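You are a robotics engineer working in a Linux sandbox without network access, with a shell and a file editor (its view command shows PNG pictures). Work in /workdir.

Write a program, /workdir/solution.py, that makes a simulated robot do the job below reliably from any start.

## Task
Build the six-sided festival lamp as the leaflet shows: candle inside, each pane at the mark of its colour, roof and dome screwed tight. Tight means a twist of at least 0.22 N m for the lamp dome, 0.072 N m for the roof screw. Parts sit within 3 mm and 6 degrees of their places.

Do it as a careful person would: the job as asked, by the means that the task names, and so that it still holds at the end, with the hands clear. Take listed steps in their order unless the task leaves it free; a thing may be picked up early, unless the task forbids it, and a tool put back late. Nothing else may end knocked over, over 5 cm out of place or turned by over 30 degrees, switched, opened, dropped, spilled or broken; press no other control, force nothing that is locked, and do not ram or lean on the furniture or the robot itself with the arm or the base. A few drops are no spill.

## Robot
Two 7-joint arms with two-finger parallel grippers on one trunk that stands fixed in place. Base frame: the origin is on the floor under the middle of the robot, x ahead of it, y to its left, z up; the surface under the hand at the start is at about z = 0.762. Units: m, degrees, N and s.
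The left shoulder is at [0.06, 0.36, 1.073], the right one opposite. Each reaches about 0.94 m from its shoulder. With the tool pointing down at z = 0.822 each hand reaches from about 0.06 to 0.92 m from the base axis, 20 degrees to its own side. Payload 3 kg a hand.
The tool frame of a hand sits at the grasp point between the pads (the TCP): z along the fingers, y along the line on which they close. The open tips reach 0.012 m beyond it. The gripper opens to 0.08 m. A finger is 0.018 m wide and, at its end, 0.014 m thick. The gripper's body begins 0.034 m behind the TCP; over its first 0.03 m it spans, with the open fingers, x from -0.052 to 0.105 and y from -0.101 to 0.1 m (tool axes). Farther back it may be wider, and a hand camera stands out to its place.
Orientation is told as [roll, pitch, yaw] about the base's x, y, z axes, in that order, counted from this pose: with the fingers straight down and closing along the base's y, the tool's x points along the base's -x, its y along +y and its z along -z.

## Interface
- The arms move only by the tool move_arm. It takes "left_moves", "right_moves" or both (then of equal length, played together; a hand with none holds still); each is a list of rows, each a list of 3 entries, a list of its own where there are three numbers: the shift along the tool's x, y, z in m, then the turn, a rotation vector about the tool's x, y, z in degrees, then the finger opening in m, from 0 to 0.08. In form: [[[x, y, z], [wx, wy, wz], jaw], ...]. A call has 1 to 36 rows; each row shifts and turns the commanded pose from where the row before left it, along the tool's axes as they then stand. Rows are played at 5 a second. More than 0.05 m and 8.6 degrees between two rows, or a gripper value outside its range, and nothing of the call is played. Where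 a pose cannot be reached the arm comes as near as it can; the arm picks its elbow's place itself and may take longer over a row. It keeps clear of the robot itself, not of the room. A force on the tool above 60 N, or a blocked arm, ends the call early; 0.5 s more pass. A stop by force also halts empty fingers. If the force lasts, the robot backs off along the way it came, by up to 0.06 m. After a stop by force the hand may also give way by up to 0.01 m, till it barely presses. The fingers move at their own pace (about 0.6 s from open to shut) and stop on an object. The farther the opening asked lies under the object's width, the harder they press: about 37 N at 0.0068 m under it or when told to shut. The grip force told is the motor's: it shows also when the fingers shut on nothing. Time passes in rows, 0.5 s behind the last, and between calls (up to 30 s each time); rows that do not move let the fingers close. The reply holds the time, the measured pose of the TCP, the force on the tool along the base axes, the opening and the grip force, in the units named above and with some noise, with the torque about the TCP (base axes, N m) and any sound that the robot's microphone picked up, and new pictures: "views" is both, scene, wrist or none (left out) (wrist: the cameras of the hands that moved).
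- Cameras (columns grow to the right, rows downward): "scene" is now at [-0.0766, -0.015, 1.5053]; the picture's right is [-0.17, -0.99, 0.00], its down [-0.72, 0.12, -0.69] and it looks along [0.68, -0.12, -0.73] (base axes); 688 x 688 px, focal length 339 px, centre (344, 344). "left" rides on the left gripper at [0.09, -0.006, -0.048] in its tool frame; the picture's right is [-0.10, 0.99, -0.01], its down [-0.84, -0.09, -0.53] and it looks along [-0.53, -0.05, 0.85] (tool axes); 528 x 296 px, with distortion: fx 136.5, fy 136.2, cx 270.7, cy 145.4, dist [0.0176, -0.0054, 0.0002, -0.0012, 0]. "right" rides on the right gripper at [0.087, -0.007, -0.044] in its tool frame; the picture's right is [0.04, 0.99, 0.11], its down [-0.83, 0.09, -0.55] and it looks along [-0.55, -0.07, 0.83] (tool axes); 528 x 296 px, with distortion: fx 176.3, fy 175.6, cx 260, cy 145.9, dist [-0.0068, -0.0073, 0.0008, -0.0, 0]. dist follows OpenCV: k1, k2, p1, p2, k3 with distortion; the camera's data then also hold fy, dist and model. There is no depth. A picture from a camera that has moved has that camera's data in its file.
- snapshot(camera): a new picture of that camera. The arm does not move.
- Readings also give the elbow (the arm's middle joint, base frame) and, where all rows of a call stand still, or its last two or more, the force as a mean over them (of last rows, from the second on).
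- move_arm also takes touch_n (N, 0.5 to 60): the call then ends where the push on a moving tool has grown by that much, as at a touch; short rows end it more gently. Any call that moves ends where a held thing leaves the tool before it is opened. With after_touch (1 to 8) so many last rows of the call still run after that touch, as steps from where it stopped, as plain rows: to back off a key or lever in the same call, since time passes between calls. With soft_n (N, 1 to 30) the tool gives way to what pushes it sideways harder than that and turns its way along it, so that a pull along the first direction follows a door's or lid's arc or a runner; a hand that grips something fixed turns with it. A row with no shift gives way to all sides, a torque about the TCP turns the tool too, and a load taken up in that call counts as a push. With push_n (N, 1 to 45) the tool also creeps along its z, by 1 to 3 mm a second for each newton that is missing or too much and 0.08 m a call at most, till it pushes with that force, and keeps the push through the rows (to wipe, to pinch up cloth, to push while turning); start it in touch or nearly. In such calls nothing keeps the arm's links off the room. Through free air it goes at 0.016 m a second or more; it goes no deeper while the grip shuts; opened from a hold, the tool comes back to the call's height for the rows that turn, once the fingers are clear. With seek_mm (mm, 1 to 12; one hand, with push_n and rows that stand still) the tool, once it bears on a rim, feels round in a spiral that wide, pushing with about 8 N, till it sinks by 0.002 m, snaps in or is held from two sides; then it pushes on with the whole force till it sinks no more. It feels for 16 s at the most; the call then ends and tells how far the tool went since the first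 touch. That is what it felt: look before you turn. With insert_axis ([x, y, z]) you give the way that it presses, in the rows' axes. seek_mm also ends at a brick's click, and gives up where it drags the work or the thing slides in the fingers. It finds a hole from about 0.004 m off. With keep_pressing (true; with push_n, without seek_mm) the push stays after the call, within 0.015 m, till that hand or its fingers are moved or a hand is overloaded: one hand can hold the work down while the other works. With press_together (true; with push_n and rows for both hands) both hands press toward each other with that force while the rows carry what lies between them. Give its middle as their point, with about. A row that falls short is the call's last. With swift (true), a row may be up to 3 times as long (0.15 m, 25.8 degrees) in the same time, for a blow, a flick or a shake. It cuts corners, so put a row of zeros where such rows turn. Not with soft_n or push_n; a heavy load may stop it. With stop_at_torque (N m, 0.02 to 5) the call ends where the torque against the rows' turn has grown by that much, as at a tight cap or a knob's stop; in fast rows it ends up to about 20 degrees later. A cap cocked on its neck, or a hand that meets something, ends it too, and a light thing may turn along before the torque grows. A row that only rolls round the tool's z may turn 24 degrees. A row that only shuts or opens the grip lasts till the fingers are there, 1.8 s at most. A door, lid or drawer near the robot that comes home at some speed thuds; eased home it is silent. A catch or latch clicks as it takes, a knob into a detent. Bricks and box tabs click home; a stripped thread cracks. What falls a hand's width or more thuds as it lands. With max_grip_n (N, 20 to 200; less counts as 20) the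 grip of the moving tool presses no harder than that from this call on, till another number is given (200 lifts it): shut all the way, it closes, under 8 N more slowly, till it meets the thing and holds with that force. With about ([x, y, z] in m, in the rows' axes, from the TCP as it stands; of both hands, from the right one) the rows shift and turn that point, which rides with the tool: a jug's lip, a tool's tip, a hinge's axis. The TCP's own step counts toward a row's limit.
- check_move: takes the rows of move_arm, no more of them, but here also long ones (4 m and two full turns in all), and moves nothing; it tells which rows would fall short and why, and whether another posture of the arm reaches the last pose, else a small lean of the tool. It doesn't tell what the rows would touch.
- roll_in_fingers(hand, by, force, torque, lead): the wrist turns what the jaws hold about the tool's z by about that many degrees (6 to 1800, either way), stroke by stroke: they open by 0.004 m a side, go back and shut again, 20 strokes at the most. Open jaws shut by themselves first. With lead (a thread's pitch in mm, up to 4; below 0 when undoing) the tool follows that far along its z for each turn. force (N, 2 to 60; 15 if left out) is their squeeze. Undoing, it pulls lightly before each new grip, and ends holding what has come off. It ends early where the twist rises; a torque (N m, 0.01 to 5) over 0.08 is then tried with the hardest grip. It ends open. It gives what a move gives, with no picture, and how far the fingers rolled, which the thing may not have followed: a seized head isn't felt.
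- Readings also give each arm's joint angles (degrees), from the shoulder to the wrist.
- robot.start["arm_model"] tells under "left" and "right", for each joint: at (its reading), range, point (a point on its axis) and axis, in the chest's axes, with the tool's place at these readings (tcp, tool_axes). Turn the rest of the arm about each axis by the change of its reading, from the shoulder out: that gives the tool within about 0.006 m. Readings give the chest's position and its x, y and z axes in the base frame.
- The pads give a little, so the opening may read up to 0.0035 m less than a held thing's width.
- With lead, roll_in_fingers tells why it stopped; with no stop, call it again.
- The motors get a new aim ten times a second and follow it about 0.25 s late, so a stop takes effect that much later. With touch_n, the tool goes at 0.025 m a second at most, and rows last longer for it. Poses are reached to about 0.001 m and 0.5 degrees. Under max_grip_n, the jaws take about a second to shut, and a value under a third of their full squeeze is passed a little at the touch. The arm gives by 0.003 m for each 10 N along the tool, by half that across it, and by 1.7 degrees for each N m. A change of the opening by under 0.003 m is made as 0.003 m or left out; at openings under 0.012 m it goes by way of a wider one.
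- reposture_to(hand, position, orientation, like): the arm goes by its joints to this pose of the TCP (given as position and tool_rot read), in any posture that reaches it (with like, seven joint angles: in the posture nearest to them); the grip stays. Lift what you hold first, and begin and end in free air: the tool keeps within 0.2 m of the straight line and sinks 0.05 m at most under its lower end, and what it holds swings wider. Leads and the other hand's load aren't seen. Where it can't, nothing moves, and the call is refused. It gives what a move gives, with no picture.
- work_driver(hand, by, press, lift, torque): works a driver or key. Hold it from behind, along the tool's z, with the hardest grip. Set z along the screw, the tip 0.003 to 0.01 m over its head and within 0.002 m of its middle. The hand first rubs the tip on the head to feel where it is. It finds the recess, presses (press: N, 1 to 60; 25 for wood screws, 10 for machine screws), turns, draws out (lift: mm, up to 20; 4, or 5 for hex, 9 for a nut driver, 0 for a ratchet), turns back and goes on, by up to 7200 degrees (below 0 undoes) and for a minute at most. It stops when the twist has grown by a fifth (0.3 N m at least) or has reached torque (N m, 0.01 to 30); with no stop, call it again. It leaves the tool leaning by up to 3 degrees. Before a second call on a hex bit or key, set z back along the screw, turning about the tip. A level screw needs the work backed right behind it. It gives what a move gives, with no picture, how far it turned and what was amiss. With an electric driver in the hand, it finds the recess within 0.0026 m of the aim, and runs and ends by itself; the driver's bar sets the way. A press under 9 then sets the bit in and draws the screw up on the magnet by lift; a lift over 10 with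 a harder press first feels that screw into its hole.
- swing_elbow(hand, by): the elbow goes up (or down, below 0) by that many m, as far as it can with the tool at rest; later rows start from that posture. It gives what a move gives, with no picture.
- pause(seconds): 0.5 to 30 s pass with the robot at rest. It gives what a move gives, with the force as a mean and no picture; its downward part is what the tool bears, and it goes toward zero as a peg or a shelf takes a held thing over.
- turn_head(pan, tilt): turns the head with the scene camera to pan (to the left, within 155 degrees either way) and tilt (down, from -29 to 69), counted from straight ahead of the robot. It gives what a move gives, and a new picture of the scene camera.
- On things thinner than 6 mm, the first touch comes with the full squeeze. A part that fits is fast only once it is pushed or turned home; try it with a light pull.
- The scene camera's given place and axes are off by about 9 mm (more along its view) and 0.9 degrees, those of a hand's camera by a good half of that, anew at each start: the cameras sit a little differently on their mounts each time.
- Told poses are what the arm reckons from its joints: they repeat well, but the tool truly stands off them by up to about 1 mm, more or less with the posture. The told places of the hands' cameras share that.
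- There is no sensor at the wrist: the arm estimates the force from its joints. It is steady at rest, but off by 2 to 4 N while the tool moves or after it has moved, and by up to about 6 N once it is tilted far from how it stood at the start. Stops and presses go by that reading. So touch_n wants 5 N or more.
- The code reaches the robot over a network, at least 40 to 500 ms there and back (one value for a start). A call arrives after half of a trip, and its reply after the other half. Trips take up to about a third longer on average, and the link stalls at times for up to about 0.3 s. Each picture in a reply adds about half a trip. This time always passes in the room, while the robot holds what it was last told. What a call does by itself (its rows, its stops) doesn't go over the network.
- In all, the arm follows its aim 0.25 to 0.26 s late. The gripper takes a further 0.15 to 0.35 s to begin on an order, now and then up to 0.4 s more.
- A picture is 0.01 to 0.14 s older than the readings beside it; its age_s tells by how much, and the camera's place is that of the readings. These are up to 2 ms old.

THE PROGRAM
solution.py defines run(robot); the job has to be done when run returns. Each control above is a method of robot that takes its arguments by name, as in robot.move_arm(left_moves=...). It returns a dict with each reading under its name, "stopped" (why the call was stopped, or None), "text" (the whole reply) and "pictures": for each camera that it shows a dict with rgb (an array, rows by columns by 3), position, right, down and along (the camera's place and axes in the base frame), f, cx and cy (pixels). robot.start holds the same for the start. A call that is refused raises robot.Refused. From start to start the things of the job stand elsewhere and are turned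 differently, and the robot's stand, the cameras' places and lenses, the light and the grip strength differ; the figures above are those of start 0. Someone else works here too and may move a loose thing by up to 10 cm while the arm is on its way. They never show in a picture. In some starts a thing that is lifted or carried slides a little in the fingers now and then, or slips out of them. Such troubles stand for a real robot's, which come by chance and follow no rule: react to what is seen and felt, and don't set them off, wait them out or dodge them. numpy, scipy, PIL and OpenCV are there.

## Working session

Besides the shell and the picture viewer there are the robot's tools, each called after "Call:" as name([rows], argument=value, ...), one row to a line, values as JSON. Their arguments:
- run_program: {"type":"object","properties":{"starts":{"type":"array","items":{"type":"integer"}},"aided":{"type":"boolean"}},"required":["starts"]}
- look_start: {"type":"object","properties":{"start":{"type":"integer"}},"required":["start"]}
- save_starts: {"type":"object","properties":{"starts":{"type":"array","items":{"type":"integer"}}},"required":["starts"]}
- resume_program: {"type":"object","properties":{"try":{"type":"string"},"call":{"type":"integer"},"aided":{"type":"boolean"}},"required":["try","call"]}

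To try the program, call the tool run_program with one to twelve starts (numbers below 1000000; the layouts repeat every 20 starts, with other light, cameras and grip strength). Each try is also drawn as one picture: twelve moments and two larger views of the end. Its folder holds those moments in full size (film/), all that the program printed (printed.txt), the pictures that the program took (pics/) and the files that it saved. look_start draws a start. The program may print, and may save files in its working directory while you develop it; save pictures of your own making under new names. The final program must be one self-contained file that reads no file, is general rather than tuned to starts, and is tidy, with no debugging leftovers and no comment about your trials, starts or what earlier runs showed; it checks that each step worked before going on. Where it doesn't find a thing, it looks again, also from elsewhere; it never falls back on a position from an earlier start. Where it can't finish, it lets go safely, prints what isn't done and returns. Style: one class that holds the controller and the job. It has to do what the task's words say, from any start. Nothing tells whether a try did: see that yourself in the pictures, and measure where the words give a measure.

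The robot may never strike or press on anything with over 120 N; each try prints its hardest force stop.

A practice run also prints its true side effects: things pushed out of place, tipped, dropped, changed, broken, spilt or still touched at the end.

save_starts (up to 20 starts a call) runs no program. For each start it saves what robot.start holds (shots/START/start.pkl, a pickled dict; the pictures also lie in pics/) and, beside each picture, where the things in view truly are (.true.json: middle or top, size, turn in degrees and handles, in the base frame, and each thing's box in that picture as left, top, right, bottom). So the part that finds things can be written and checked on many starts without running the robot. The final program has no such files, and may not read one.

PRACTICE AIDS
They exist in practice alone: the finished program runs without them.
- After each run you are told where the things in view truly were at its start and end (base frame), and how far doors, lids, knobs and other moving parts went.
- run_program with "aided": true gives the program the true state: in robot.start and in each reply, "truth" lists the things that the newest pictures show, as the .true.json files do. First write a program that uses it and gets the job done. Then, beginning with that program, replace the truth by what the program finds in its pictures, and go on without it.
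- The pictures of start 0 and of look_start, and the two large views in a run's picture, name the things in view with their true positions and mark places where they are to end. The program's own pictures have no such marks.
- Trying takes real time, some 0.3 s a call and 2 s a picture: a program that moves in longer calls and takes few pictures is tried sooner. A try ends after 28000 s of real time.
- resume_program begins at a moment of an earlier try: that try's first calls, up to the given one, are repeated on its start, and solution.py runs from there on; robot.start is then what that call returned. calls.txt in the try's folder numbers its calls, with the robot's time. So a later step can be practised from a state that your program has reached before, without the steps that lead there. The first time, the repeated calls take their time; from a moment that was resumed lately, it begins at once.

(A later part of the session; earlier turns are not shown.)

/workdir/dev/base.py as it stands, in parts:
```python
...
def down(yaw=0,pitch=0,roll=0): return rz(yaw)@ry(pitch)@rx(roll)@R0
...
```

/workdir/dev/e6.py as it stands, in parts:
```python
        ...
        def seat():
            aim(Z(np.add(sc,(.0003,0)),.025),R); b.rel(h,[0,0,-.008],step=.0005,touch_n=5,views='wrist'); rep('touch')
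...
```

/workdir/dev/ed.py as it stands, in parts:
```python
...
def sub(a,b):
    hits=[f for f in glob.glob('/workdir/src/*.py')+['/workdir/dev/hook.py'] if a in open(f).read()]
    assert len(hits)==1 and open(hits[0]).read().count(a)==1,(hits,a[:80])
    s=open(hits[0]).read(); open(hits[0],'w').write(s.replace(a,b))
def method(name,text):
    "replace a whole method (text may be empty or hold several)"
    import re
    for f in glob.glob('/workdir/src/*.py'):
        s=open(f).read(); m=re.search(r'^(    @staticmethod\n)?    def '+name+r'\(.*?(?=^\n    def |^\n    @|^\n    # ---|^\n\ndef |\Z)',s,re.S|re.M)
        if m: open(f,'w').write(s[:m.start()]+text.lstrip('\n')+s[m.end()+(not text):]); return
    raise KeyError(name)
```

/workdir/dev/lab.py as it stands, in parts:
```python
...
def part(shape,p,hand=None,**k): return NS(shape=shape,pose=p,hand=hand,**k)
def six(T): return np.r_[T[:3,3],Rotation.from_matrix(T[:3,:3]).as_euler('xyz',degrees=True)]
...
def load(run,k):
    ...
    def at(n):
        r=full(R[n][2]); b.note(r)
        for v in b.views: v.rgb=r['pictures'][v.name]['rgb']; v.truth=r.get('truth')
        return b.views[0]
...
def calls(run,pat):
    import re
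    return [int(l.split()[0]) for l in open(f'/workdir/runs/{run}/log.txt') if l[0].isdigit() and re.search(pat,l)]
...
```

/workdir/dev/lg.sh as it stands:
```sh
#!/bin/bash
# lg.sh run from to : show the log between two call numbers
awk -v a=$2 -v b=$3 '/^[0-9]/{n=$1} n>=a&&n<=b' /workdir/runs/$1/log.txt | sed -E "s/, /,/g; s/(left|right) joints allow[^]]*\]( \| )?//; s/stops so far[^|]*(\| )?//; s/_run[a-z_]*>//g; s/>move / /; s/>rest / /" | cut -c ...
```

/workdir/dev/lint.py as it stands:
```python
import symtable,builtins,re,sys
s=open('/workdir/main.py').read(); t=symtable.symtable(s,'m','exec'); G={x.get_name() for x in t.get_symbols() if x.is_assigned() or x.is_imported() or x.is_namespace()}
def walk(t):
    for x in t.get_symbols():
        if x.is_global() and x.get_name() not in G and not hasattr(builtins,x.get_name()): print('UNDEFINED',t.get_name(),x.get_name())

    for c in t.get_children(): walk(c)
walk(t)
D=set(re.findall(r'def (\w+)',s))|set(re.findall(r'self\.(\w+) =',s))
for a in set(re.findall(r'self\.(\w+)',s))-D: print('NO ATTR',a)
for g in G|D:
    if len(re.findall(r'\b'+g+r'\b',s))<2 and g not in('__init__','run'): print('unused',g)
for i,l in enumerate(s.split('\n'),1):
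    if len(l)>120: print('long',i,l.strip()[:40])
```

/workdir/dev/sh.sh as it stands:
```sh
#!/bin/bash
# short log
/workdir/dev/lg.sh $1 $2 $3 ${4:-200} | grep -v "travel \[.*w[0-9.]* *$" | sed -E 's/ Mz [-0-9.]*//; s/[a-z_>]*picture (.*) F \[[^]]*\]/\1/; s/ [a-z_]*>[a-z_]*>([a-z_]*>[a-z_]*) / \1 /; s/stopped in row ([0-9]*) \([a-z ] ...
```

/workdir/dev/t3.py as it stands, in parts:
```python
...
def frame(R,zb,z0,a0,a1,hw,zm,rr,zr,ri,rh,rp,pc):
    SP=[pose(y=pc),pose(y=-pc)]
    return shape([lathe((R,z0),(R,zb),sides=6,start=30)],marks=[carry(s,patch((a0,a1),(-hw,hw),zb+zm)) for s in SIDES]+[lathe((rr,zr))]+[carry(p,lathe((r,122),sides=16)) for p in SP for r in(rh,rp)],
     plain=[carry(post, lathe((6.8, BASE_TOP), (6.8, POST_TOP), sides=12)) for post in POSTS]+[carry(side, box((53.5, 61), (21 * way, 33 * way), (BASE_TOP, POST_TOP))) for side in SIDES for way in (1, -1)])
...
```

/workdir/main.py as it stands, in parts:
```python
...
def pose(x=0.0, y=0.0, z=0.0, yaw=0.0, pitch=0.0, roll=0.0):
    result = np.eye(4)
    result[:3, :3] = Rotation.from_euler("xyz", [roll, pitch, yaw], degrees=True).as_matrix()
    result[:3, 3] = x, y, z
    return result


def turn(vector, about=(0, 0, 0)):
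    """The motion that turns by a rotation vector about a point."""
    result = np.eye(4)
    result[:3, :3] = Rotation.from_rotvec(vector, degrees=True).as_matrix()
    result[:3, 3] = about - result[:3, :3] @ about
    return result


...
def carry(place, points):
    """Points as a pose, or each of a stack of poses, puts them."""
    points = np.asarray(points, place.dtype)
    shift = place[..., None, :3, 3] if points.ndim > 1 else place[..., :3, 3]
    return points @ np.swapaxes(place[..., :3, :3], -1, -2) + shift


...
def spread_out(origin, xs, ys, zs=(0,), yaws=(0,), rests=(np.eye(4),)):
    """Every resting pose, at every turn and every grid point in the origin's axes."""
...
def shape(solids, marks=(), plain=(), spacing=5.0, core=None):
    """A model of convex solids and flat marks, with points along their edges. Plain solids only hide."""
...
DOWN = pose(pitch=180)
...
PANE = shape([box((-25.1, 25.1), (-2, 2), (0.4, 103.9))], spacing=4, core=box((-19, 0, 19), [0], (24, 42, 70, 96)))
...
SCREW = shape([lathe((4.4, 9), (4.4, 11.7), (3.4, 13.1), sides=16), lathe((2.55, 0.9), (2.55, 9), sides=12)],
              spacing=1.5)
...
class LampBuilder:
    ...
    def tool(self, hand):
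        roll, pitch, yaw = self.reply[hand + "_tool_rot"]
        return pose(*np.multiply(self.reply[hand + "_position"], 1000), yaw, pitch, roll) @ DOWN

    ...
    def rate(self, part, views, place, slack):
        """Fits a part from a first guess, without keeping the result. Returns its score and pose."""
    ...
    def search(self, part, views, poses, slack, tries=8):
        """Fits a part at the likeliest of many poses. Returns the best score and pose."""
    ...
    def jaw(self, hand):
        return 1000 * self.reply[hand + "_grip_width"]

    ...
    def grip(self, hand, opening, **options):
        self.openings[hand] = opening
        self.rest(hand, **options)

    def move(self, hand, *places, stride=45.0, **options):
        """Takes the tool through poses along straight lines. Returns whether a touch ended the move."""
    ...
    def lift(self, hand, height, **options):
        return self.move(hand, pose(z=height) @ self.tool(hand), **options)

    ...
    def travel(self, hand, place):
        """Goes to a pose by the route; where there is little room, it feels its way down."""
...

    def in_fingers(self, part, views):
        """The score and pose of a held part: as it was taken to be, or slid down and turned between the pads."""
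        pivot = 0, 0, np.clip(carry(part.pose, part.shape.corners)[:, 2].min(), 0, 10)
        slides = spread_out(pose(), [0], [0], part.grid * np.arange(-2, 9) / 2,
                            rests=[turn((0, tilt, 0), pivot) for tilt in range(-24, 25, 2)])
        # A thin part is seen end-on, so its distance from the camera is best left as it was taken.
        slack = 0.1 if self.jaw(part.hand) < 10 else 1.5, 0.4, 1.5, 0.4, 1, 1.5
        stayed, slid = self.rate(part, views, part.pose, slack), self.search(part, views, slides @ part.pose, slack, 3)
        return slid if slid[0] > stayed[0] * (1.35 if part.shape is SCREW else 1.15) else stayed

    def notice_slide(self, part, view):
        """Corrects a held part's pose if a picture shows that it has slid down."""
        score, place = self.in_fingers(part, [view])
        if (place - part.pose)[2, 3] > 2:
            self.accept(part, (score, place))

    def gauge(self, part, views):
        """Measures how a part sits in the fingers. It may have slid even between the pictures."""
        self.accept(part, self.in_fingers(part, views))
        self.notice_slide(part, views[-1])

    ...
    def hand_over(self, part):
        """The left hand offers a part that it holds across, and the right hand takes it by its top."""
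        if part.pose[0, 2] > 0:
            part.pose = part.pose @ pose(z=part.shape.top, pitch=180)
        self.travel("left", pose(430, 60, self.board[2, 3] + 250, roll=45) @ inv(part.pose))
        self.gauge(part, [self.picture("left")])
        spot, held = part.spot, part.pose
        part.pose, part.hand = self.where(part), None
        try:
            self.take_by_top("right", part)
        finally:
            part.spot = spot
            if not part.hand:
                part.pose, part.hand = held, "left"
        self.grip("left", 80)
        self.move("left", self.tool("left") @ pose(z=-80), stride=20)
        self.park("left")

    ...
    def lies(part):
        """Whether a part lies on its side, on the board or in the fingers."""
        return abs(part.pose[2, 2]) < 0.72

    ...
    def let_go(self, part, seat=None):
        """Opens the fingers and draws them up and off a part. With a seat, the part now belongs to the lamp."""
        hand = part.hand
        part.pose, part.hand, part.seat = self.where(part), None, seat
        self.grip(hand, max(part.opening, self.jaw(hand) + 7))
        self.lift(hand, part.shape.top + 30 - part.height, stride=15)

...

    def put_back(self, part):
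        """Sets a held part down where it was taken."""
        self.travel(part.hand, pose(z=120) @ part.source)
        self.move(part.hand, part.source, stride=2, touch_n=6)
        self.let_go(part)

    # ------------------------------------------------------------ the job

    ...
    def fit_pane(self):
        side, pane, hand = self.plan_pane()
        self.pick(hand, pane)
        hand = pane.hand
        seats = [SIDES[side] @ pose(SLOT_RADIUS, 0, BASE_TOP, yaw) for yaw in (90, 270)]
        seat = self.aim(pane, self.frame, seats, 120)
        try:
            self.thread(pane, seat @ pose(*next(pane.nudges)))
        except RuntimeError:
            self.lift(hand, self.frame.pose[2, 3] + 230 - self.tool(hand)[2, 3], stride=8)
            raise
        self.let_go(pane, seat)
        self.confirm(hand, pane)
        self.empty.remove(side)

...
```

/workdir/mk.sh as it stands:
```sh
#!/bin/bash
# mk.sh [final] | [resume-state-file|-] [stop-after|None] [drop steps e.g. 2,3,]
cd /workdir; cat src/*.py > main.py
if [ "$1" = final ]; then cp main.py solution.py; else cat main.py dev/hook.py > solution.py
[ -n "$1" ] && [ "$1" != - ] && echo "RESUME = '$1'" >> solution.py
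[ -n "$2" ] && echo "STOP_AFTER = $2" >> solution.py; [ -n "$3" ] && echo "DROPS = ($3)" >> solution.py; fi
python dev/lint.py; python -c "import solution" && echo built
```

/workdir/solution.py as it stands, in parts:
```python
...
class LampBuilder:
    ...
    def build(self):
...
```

```bash
cd /workdir/dev && cat ed.py | head -30; cat > e.py <<'E'
from ed import *
method('in_fingers','''    def in_fingers(self, part, views):
        """The score and pose of a held part: as it was taken to be, or slid down and turned between the pads."""
        pivot = 0, 0, np.clip(carry(part.pose, part.shape.corners)[:, 2].min(), 0, 10)
        steps, tilts, tilt_slack = np.arange(-2, 9), range(-24, 25, 2), 1
        if part.shape is PANE and not self.lies(part):
            # A hanging pane shows only its edge, and its weight draws it straight down.
            steps, tilts, tilt_slack = np.arange(-2, 11), [0], 0.2
        slides = spread_out(pose(), [0], [0], part.grid * steps / 2, rests=[turn((0, tilt, 0), pivot) for tilt in tilts])
        # A thin part is seen end-on, so its distance from the camera is best left as it was taken.
        slack = 0.1 if self.jaw(part.hand) < 10 else 1.5, 0.4, 1.5, 0.4, tilt_slack, 1.5
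        stayed, slid = self.rate(part, views, part.pose, slack), self.search(part, views, slides @ part.pose, slack, 3)
        return slid if slid[0] > stayed[0] * (1.35 if part.shape is SCREW else 1.15) else stayed
''')
sub('''            self.lift(hand, self.frame.pose[2, 3] + 230 - self.tool(hand)[2, 3], stride=8)
            raise
''','''            self.lift(hand, self.frame.pose[2, 3] + 245 - self.tool(hand)[2, 3], stride=8)
            # A pane that caught may have shifted in the fingers, so it is taken afresh.
            if pane.hand:
                self.put_back(pane)
            raise
''')
method('put_back','''    def put_back(self, part):
        """Sets a held part down where it came from. It has to be found again there."""
        self.travel(part.hand, pose(z=120) @ part.source)
        self.move(part.hand, pose(z=-3) @ part.source, stride=2, touch_n=6)
        self.let_go(part)
        part.spot, part.pose = part.pose, None
''')
sub('''        self.grip("left", 80)
''','''        part.source = self.board @ pose(-125, z=part.height) @ DOWN
        self.grip("left", 80)
''')
E
python e.py; cd ..; grep -n "put_back\|\.source" src/*.py; cat dev/x8.py
```

```text
import glob
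def sub(a,b):
    hits=[f for f in glob.glob('/workdir/src/*.py')+['/workdir/dev/hook.py'] if a in open(f).read()]
    assert len(hits)==1 and open(hits[0]).read().count(a)==1,(hits,a[:80])
    s=open(hits[0]).read(); open(hits[0],'w').write(s.replace(a,b))
def method(name,text):
    "replace a whole method (text may be empty or hold several)"
    import re
    for f in glob.glob('/workdir/src/*.py'):
        s=open(f).read(); m=re.search(r'^(    @staticmethod\n)?    def '+name+r'\(.*?(?=^\n    def |^\n    @|^\n    # ---|^\n\ndef |\Z)',s,re.S|re.M)
        if m: open(f,'w').write(s[:m.start()]+text.lstrip('\n')+s[m.end()+(not text):]); return
    raise KeyError(name)
src/70_handle.py:76:        screw.source = self.tool(hand)
src/70_handle.py:100:        part.source = self.board @ pose(-125, z=part.height) @ DOWN
src/70_handle.py:114:            part.source = self.tool(hand)
src/70_handle.py:187:    def put_back(self, part):
src/70_handle.py:189:        self.travel(part.hand, pose(z=120) @ part.source)
src/70_handle.py:190:        self.move(part.hand, pose(z=-3) @ part.source, stride=2, touch_n=6)
src/80_job.py:46:                self.put_back(pane)
src/80_job.py:206:            self.put_back(part)
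def experiment(b,spy):
    t=b.thread; E={2:(4,0),3:(-4,0),4:(0,2.2),5:(2.5,0),6:(-2.5,0),7:(0,-2.2)}
    b.thread=lambda pane,seat: t(pane,seat@pose(*E[spy.k])); b.build()
```

```bash
cd /workdir; cd dev; cat > t62.py <<'E'
from lab import *
from multiprocessing import Pool
import re,ast,os
def one(run):
    out=[]; S=steps(run)
    if 0 not in S: return out
    L=open(f'/workdir/runs/{run}/log.txt').read()
    for m in re.finditer(r'\n(\d+) [^\n]*PIC[^\n]*\n(?:\d+ [^\n]*\n)*?(\d+) [^\n]*PIC[^\n]*\n\s+search (candle|roof|screw|dome|screwdriver) HELD True \[[^\]]*\] (\[[^\]]*\])',L):
        n=int(m[2]); n0=max(x for x in calls(run,'PIC') if x<n); k=max(k for k in S if S[k]<n)
        try: b=load(run,k); V=[b.at(n0),b.at(n)]
        except Exception: continue
        p=[q for q in b.parts if q.name==m[3]][0]; x=ast.literal_eval(m[4])
        for q in b.parts: q.pose=None
        P=p.pose=pose(*x[:3],x[5],x[4],x[3]); p.hand=V[1].name
        b.notice_slide(p,V[1])
        if p.pose is not P:
            Q=p.pose; b.gauge(p,V); out.append((run,n,m[3],six(P),six(Q),six(p.pose)))
        else: out.append(m[3])
    return out
if __name__=='__main__':
    runs=sorted(os.path.basename(d) for d in glob.glob('/workdir/runs/0[4-7]*') if os.path.exists(d+'/log.txt'))
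    with Pool(2) as P: R=sum(P.map(one,runs),[])
    import collections; print(collections.Counter(r for r in R if isinstance(r,str)))
    np.set_printoptions(precision=1)
    for r in R:
        if not isinstance(r,str): print(*r[:3],*[a[:5] for a in r[3:]])
E
OMP_NUM_THREADS=1 timeout 570 python t62.py | sed 's/  */ /g'
```

```text
Counter({'screwdriver': 206, 'screw': 99, 'candle': 84, 'roof': 74, 'dome': 69})
048_start75 261 roof [ -0. 0.1 25.5 -180. 0.2] [ 0.2 0.1 32.7 -179.9 -0. ] [ 0.2 0.1 32.7 -179.9 -0. ]
064_start185 47 candle [ -2.9 0. 73.9 -179.8 0.1] [ -4.5 -0. 77.7 -179.2 0.5] [ -4.5 0.1 77.7 -179.3 0.5]
```

```bash
cd /workdir && cat > dev/x13.py <<'E'
def experiment(b,spy):
    t=b.thread; done=set()
    def thread(pane,seat):
        first=spy.k not in done; done.add(spy.k)
        t(pane,seat@pose(*({2:(0,4.5),3:(0,-4.5),4:(0,4.5),5:(0,-4.5),6:(0,4.5),7:(0,-4.5)}[spy.k] if first else (0,0))))
    b.thread=thread; b.build()
E
./mk.sh - 9 4, && cat dev/x13.py >> solution.py
```

```text
long 817 slides = spread_out(pose(), [0], [0], pa
built
```

Call:
run_program(starts=[306,140,93,61])

```text
start 306: the program ran to its end; ended at 1155 s after 557 calls; force stops 0; side effects: none; picture: runs/074_start306/film.png
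truly, at the start (base frame, m): blue mosaic pane middle [0.692, 0.124, 0.802], turned 74.0 degrees; red mosaic pane middle [0.622, 0.13, 0.802], turned 172.0 degrees; yellow mosaic pane middle [0.527, 0.014, 0.802], turned -10.0 degrees; blue mosaic pane middle [0.607, 0.013, 0.802], turned -12.0 degrees; red mosaic pane middle [0.686, 0.004, 0.802], turned 170.0 degrees; yellow mosaic pane middle [0.543, 0.136, 0.802], turned 12.0 degrees; battery candle middle [0.54, -0.289, 0.798], turned -174.0 degrees; lamp roof middle [0.516, -0.487, 0.769], turned 172.0 degrees; lamp dome middle [0.714, -0.321, 0.785], turned -99.0 degrees; electric cross screwdriver middle [0.679, -0.455, 0.909], turned -94.0 degrees; way bar (green end pushed in: it drives in; red: o middle [0.675, -0.456, 0.858], slid to 0.005 (shut -0.005, open 0.005); tool block middle [0.681, -0.458, 0.785], turned -93.0 degrees; lamp frame middle [0.63, -0.153, 0.811], turned -92.0 degrees; lamp board middle [0.61, -0.16, 0.754], turned -93.0 degrees; festival lamp leaflet middle [0.901, -0.236, 0.873], turned -90.0 degrees
truly, at the end (base frame, m): blue mosaic pane middle [0.687, -0.155, 0.818], turned 87.0 degrees; red mosaic pane middle [0.66, -0.105, 0.818], turned 147.0 degrees; yellow mosaic pane middle [0.604, -0.102, 0.818], turned -153.0 degrees; blue mosaic pane middle [0.573, -0.151, 0.818], turned -93.0 degrees; red mosaic pane middle [0.6, -0.202, 0.818], turned -33.0 degrees; yellow mosaic pane middle [0.656, -0.204, 0.818], turned 27.0 degrees; battery candle middle [0.629, -0.154, 0.814], turned 156.0 degrees; lamp roof middle [0.517, -0.487, 0.769], turned 172.0 degrees; lamp dome middle [0.714, -0.321, 0.785], turned -99.0 degrees; electric cross screwdriver middle [0.679, -0.455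, 0.909], turned -94.0 degrees; way bar (green end pushed in: it drives in; red: o middle [0.675, -0.456, 0.858], slid to 0.005 (shut -0.005, open 0.005); electric cross screwdriver shaft middle [0.681, -0.458, 0.805], turned to 0.1 degrees (shut 0.0, open 360.0); tool block middle [0.681, -0.458, 0.785], turned -93.0 degrees
truly, parts that move: way bar (green end pushed in: it drives in; red: o slides from -5 (shut) to 5 (open) mm: 5 at the start, 5 to 5 on the way, 5 at the end; electric cross screwdriver shaft turns from 0 (shut) to 360 (open) degrees: 0.1 at the start, 0.1 to 0.1 on the way, 0.1 at the end
[90] Trouble with pane 1: the blue pane catches 1 mm down its grooves
[108] Trouble with pane 1: the blue pane slipped out of the fingers
[171] Trouble with pane 2: the red pane catches 6 mm down its grooves
[221] Trouble with pane 3: the red pane slipped out of the fingers
[280] Trouble with pane 3: the blue pane catches 6 mm down its grooves
[348] Trouble with pane 4: the yellow pane catches 1 mm down its grooves
[429] Trouble with pane 5: the red pane catches 2 mm down its grooves
[449] Trouble with pane 5: the red pane slipped out of the fingers
[512] Trouble with pane 6: the yellow pane catches 5 mm down its grooves
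[557] The lamp is built.
[557] sim 1154s real 1763s

start 140: the program ran to its end; ended at 836 s after 395 calls; force stops 0; side effects: none; picture: runs/074_start140/film.png
truly, at the start (base frame, m): blue mosaic pane middle [0.657, 0.068, 0.824], turned -79.0 degrees; red mosaic pane middle [0.497, 0.047, 0.824], turned 12.0 degrees; yellow mosaic pane middle [0.678, 0.166, 0.824], turned 11.0 degrees; blue mosaic pane middle [0.587, 0.046, 0.824], turned 175.0 degrees; red mosaic pane middle [0.588, 0.166, 0.824], turned 153.0 degrees; yellow mosaic pane middle [0.498, 0.167, 0.824], turned -146.0 degrees; battery candle middle [0.552, -0.291, 0.82], turned -55.0 degrees; lamp roof middle [0.513, -0.414, 0.791], turned 21.0 degrees; roof screw middle [0.461, -0.253, 0.788], turned -170.0 degrees; roof screw middle [0.461, -0.283, 0.788], turned -139.0 degrees; lamp dome middle [0.714, -0.333, 0.807], turned -159.0 degrees; electric cross screwdriver middle [0.669, -0.459, 0.931], turned -90.0 degrees; lamp frame middle [0.606, -0.124, 0.833], turned -90.0 degrees; way bar (green end pushed in: it drives in; red: o middle [0.664, -0.459, 0.881], slid to 0.005 (shut -0.005, open 0.005); lamp board middle [0.586, -0.124, 0.776], turned -90.0 degrees; electric cross screwdriver shaft middle [0.67, -0.459, 0.827], turned to -0.0 degrees (shut 0.0, open 360.0)
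truly, at the end (base frame, m): blue mosaic pane middle [0.549, -0.124, 0.84], turned -90.0 degrees; red mosaic pane middle [0.476, 0.0, 0.786], turned -17.0 degrees; yellow mosaic pane middle [0.578, -0.074, 0.84], turned -150.0 degrees; blue mosaic pane middle [0.664, -0.123, 0.84], turned -90.0 degrees; red mosaic pane middle [0.577, 0.21, 0.787], turned -172.0 degrees; yellow mosaic pane middle [0.486, 0.159, 0.824], turned -146.0 degrees; battery candle middle [0.606, -0.124, 0.836], turned -85.0 degrees; lamp roof middle [0.513, -0.414, 0.791], turned 21.0 degrees; lamp dome middle [0.714, -0.333, 0.807], turned -159.0 degrees; electric cross screwdriver middle [0.669, -0.46, 0.931], turned -90.0 degrees; tool block middle [0.67, -0.459, 0.807], turned -90.0 degrees
truly, parts that move: way bar (green end pushed in: it drives in; red: o slides from -5 (shut) to 5 (open) mm: 5 at the start, 5 to 5 on the way, 5 at the end; electric cross screwdriver shaft turns from 0 (shut) to 360 (open) degrees: -0 at the start, -0 to -0 on the way, -0 at the end
[83] Trouble with pane 1: the blue pane catches 6 mm down its grooves
[151] Trouble with pane 2: the blue pane catches 2 mm down its grooves
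[202] Trouble with pane 3: the red pane slipped out of the fingers
[236] Trouble with pane 3: the red pane catches 6 mm down its grooves
[307] Trouble with pane 4: the yellow pane catches 3 mm down its grooves
[332] Trouble with pane 4: the red pane isn't where it was seen
[339] Trouble with pane 4: the red pane isn't where it was seen
[346] Trouble with pane 4: the red pane isn't where it was seen
[353] Trouble with pane 4: the red pane isn't where it was seen
[360] Trouble with pane 4: the red pane isn't where it was seen
[367] Trouble with pane 4: the red pane isn't where it was seen
[374] Trouble with pane 4: the red pane isn't where it was seen
[381] Trouble with pane 4: the red pane isn't where it was seen
[388] Trouble with pane 4: the red pane isn't where it was seen
[395] Not done: pane 4, pane 5, pane 6, checking the frame
[395] sim 836s real 1228s

start 93: the program ran to its end; ended at 639 s after 303 calls; force stops 0; side effects: none; picture: runs/074_start93/film.png
truly, at the start (base frame, m): yellow mosaic pane middle [0.474, 0.273, 0.866], turned 24.0 degrees; blue mosaic pane middle [0.384, 0.136, 0.866], turned 32.0 degrees; red mosaic pane middle [0.382, 0.262, 0.866], turned -161.0 degrees; yellow mosaic pane middle [0.473, 0.145, 0.866], turned -12.0 degrees; blue mosaic pane middle [0.563, 0.154, 0.866], turned -146.0 degrees; red mosaic pane middle [0.569, 0.266, 0.866], turned 169.0 degrees; battery candle middle [0.434, -0.182, 0.862], turned -148.0 degrees; lamp roof middle [0.394, -0.328, 0.832], turned 148.0 degrees; roof screw middle [0.378, -0.166, 0.829], turned -84.0 degrees; roof screw middle [0.381, -0.196, 0.829], turned -84.0 degrees; lamp dome middle [0.628, -0.224, 0.849], turned -99.0 degrees; electric cross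 screwdriver middle [0.606, -0.35, 0.973], turned -84.0 degrees; way bar (green end pushed in: it drives in; red: o middle [0.602, -0.35, 0.922], slid to 0.005 (shut -0.005, open 0.005); tool block middle [0.607, -0.35, 0.849], turned -84.0 degrees; lamp frame middle [0.51, -0.023, 0.875], turned -84.0 degrees; lamp board middle [0.49, -0.024, 0.818], turned -84.0 degrees
truly, at the end (base frame, m): yellow mosaic pane middle [0.449, -0.026, 0.882], turned -87.0 degrees; blue mosaic pane middle [0.48, -0.073, 0.882], turned 152.0 degrees; red mosaic pane middle [0.382, 0.262, 0.866], turned -161.0 degrees; yellow mosaic pane middle [0.509, 0.196, 0.816], turned 6.0 degrees; blue mosaic pane middle [0.603, 0.222, 0.822], turned 142.0 degrees; red mosaic pane middle [0.569, 0.266, 0.866], turned 169.0 degrees; battery candle middle [0.507, -0.022, 0.878], turned -152.0 degrees; lamp roof middle [0.394, -0.328, 0.832], turned 148.0 degrees; lamp dome middle [0.628, -0.224, 0.849], turned -99.0 degrees; electric cross screwdriver middle [0.606, -0.351, 0.973], turned -84.0 degrees; way bar (green end pushed in: it drives in; red: o middle [0.602, -0.351, 0.922], slid to 0.005 (shut -0.005, open 0.005); tool block middle [0.607, -0.349, 0.849], turned -84.0 degrees
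truly, parts that move: way bar (green end pushed in: it drives in; red: o slides from -5 (shut) to 5 (open) mm: 5 at the start, 5 to 5 on the way, 5 at the end; electric cross screwdriver shaft turns from 0 (shut) to 360 (open) degrees: 0 at the start, 0 to 0 on the way, -0 at the end
[86] Trouble with pane 1: the yellow pane catches 1 mm down its grooves
[146] Trouble with pane 2: the blue pane catches 5 mm down its grooves
[192] Trouble with pane 3: the blue pane slipped out of the fingers
[209] Trouble with pane 3: the fingers missed the yellow pane
[222] Trouble with pane 3: the fingers missed the yellow pane
[234] Trouble with pane 3: the fingers missed the yellow pane
[245] Trouble with pane 3: the fingers missed the yellow pane
[256] Trouble with pane 3: the fingers missed the yellow pane
[267] Trouble with pane 3: the fingers missed the yellow pane
[277] Trouble with pane 3: the fingers missed the yellow pane
[288] Trouble with pane 3: the fingers missed the yellow pane
[300] Trouble with pane 3: the fingers missed the yellow pane
[303] Not done: pane 3, pane 4, pane 5, pane 6, checking the frame
[303] sim 639s real 858s

start 61: the program ran to its end; ended at 1070 s after 532 calls; force stops 0; side effects: none; picture: runs/074_start61/film.png
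truly, at the start (base frame, m): blue mosaic pane middle [0.727, 0.238, 0.798], turned 178.0 degrees; yellow mosaic pane middle [0.52, 0.126, 0.798], turned 78.0 degrees; red mosaic pane middle [0.643, 0.123, 0.798], turned -3.0 degrees; blue mosaic pane middle [0.726, 0.118, 0.798], turned 146.0 degrees; yellow mosaic pane middle [0.561, 0.238, 0.798], turned 162.0 degrees; red mosaic pane middle [0.637, 0.239, 0.798], turned -91.0 degrees; battery candle middle [0.589, -0.2, 0.794], turned 171.0 degrees; lamp roof middle [0.56, -0.351, 0.764], turned -39.0 degrees; roof screw middle [0.508, -0.18, 0.761], turned -91.0 degrees; roof screw middle [0.508, -0.21, 0.761], turned -91.0 degrees; lamp dome middle [0.731, -0.244, 0.781], turned -8.0 degrees; electric cross screwdriver middle [0.714, -0.388, 0.905], turned -91.0 degrees; way bar (green end pushed in: it drives in; red: o middle [0.71, -0.388, 0.854], slid to 0.005 (shut -0.005, open 0.005); lamp frame middle [0.654, -0.052, 0.807], turned -91.0 degrees; electric cross screwdriver shaft middle [0.716, -0.387, 0.801], turned to 0.0 degrees (shut 0.0, open 360.0); lamp board middle [0.634, -0.051, 0.75], turned -91.0 degrees
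truly, at the end (base frame, m): blue mosaic pane middle [0.597, -0.051, 0.814], turned 89.0 degrees; yellow mosaic pane middle [0.625, -0.101, 0.814], turned 150.0 degrees; red mosaic pane middle [0.643, 0.146, 0.787], turned -1.0 degrees; blue mosaic pane middle [0.711, -0.053, 0.814], turned 90.0 degrees; yellow mosaic pane middle [0.683, -0.002, 0.814], turned 149.0 degrees; red mosaic pane middle [0.627, -0.001, 0.814], turned 29.0 degrees; battery candle middle [0.653, -0.051, 0.81], turned 142.0 degrees; lamp roof middle [0.56, -0.351, 0.764], turned -39.0 degrees; lamp dome middle [0.73, -0.244, 0.781], turned -8.0 degrees; electric cross screwdriver middle [0.714, -0.388, 0.905], turned -91.0 degrees; way bar (green end pushed in: it drives in; red: o middle [0.71, -0.388, 0.854], slid to 0.005 (shut -0.005, open 0.005)
truly, parts that move: way bar (green end pushed in: it drives in; red: o slides from -5 (shut) to 5 (open) mm: 5 at the start, 5 to 5 on the way, 5 at the end; electric cross screwdriver shaft turns from 0 (shut) to 360 (open) degrees: 0 at the start, 0 to 0 on the way, -0 at the end
[92] Trouble with pane 1: the blue pane catches 1 mm down its grooves
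[157] Trouble with pane 2: the blue pane catches 1 mm down its grooves
[208] Trouble with pane 3: the yellow pane slipped out of the fingers
[262] Trouble with pane 3: the yellow pane catches 1 mm down its grooves
[327] Trouble with pane 4: the yellow pane catches 6 mm down its grooves
[396] Trouble with pane 5: the yellow pane catches -1 mm down its grooves
[433] Trouble with pane 5: the yellow pane catches 13 mm down its grooves
[495] Trouble with pane 6: the red pane catches 6 mm down its grooves
[508] Trouble with pane 6: the red pane isn't where it was seen
[518] Trouble with pane 6: the right hand doesn't reach
[520] Trouble with pane 6: the right hand doesn't reach
[522] Trouble with pane 6: the right hand doesn't reach
[524] Trouble with pane 6: the right hand doesn't reach
[526] Trouble with pane 6: the right hand doesn't reach
[528] Trouble with pane 6: the right hand doesn't reach
[530] Trouble with pane 6: the right hand doesn't reach
[532] Trouble with pane 6: the right hand doesn't reach
[532] Not done: pane 6, checking the frame
[532] sim 1067s real 1638s
```

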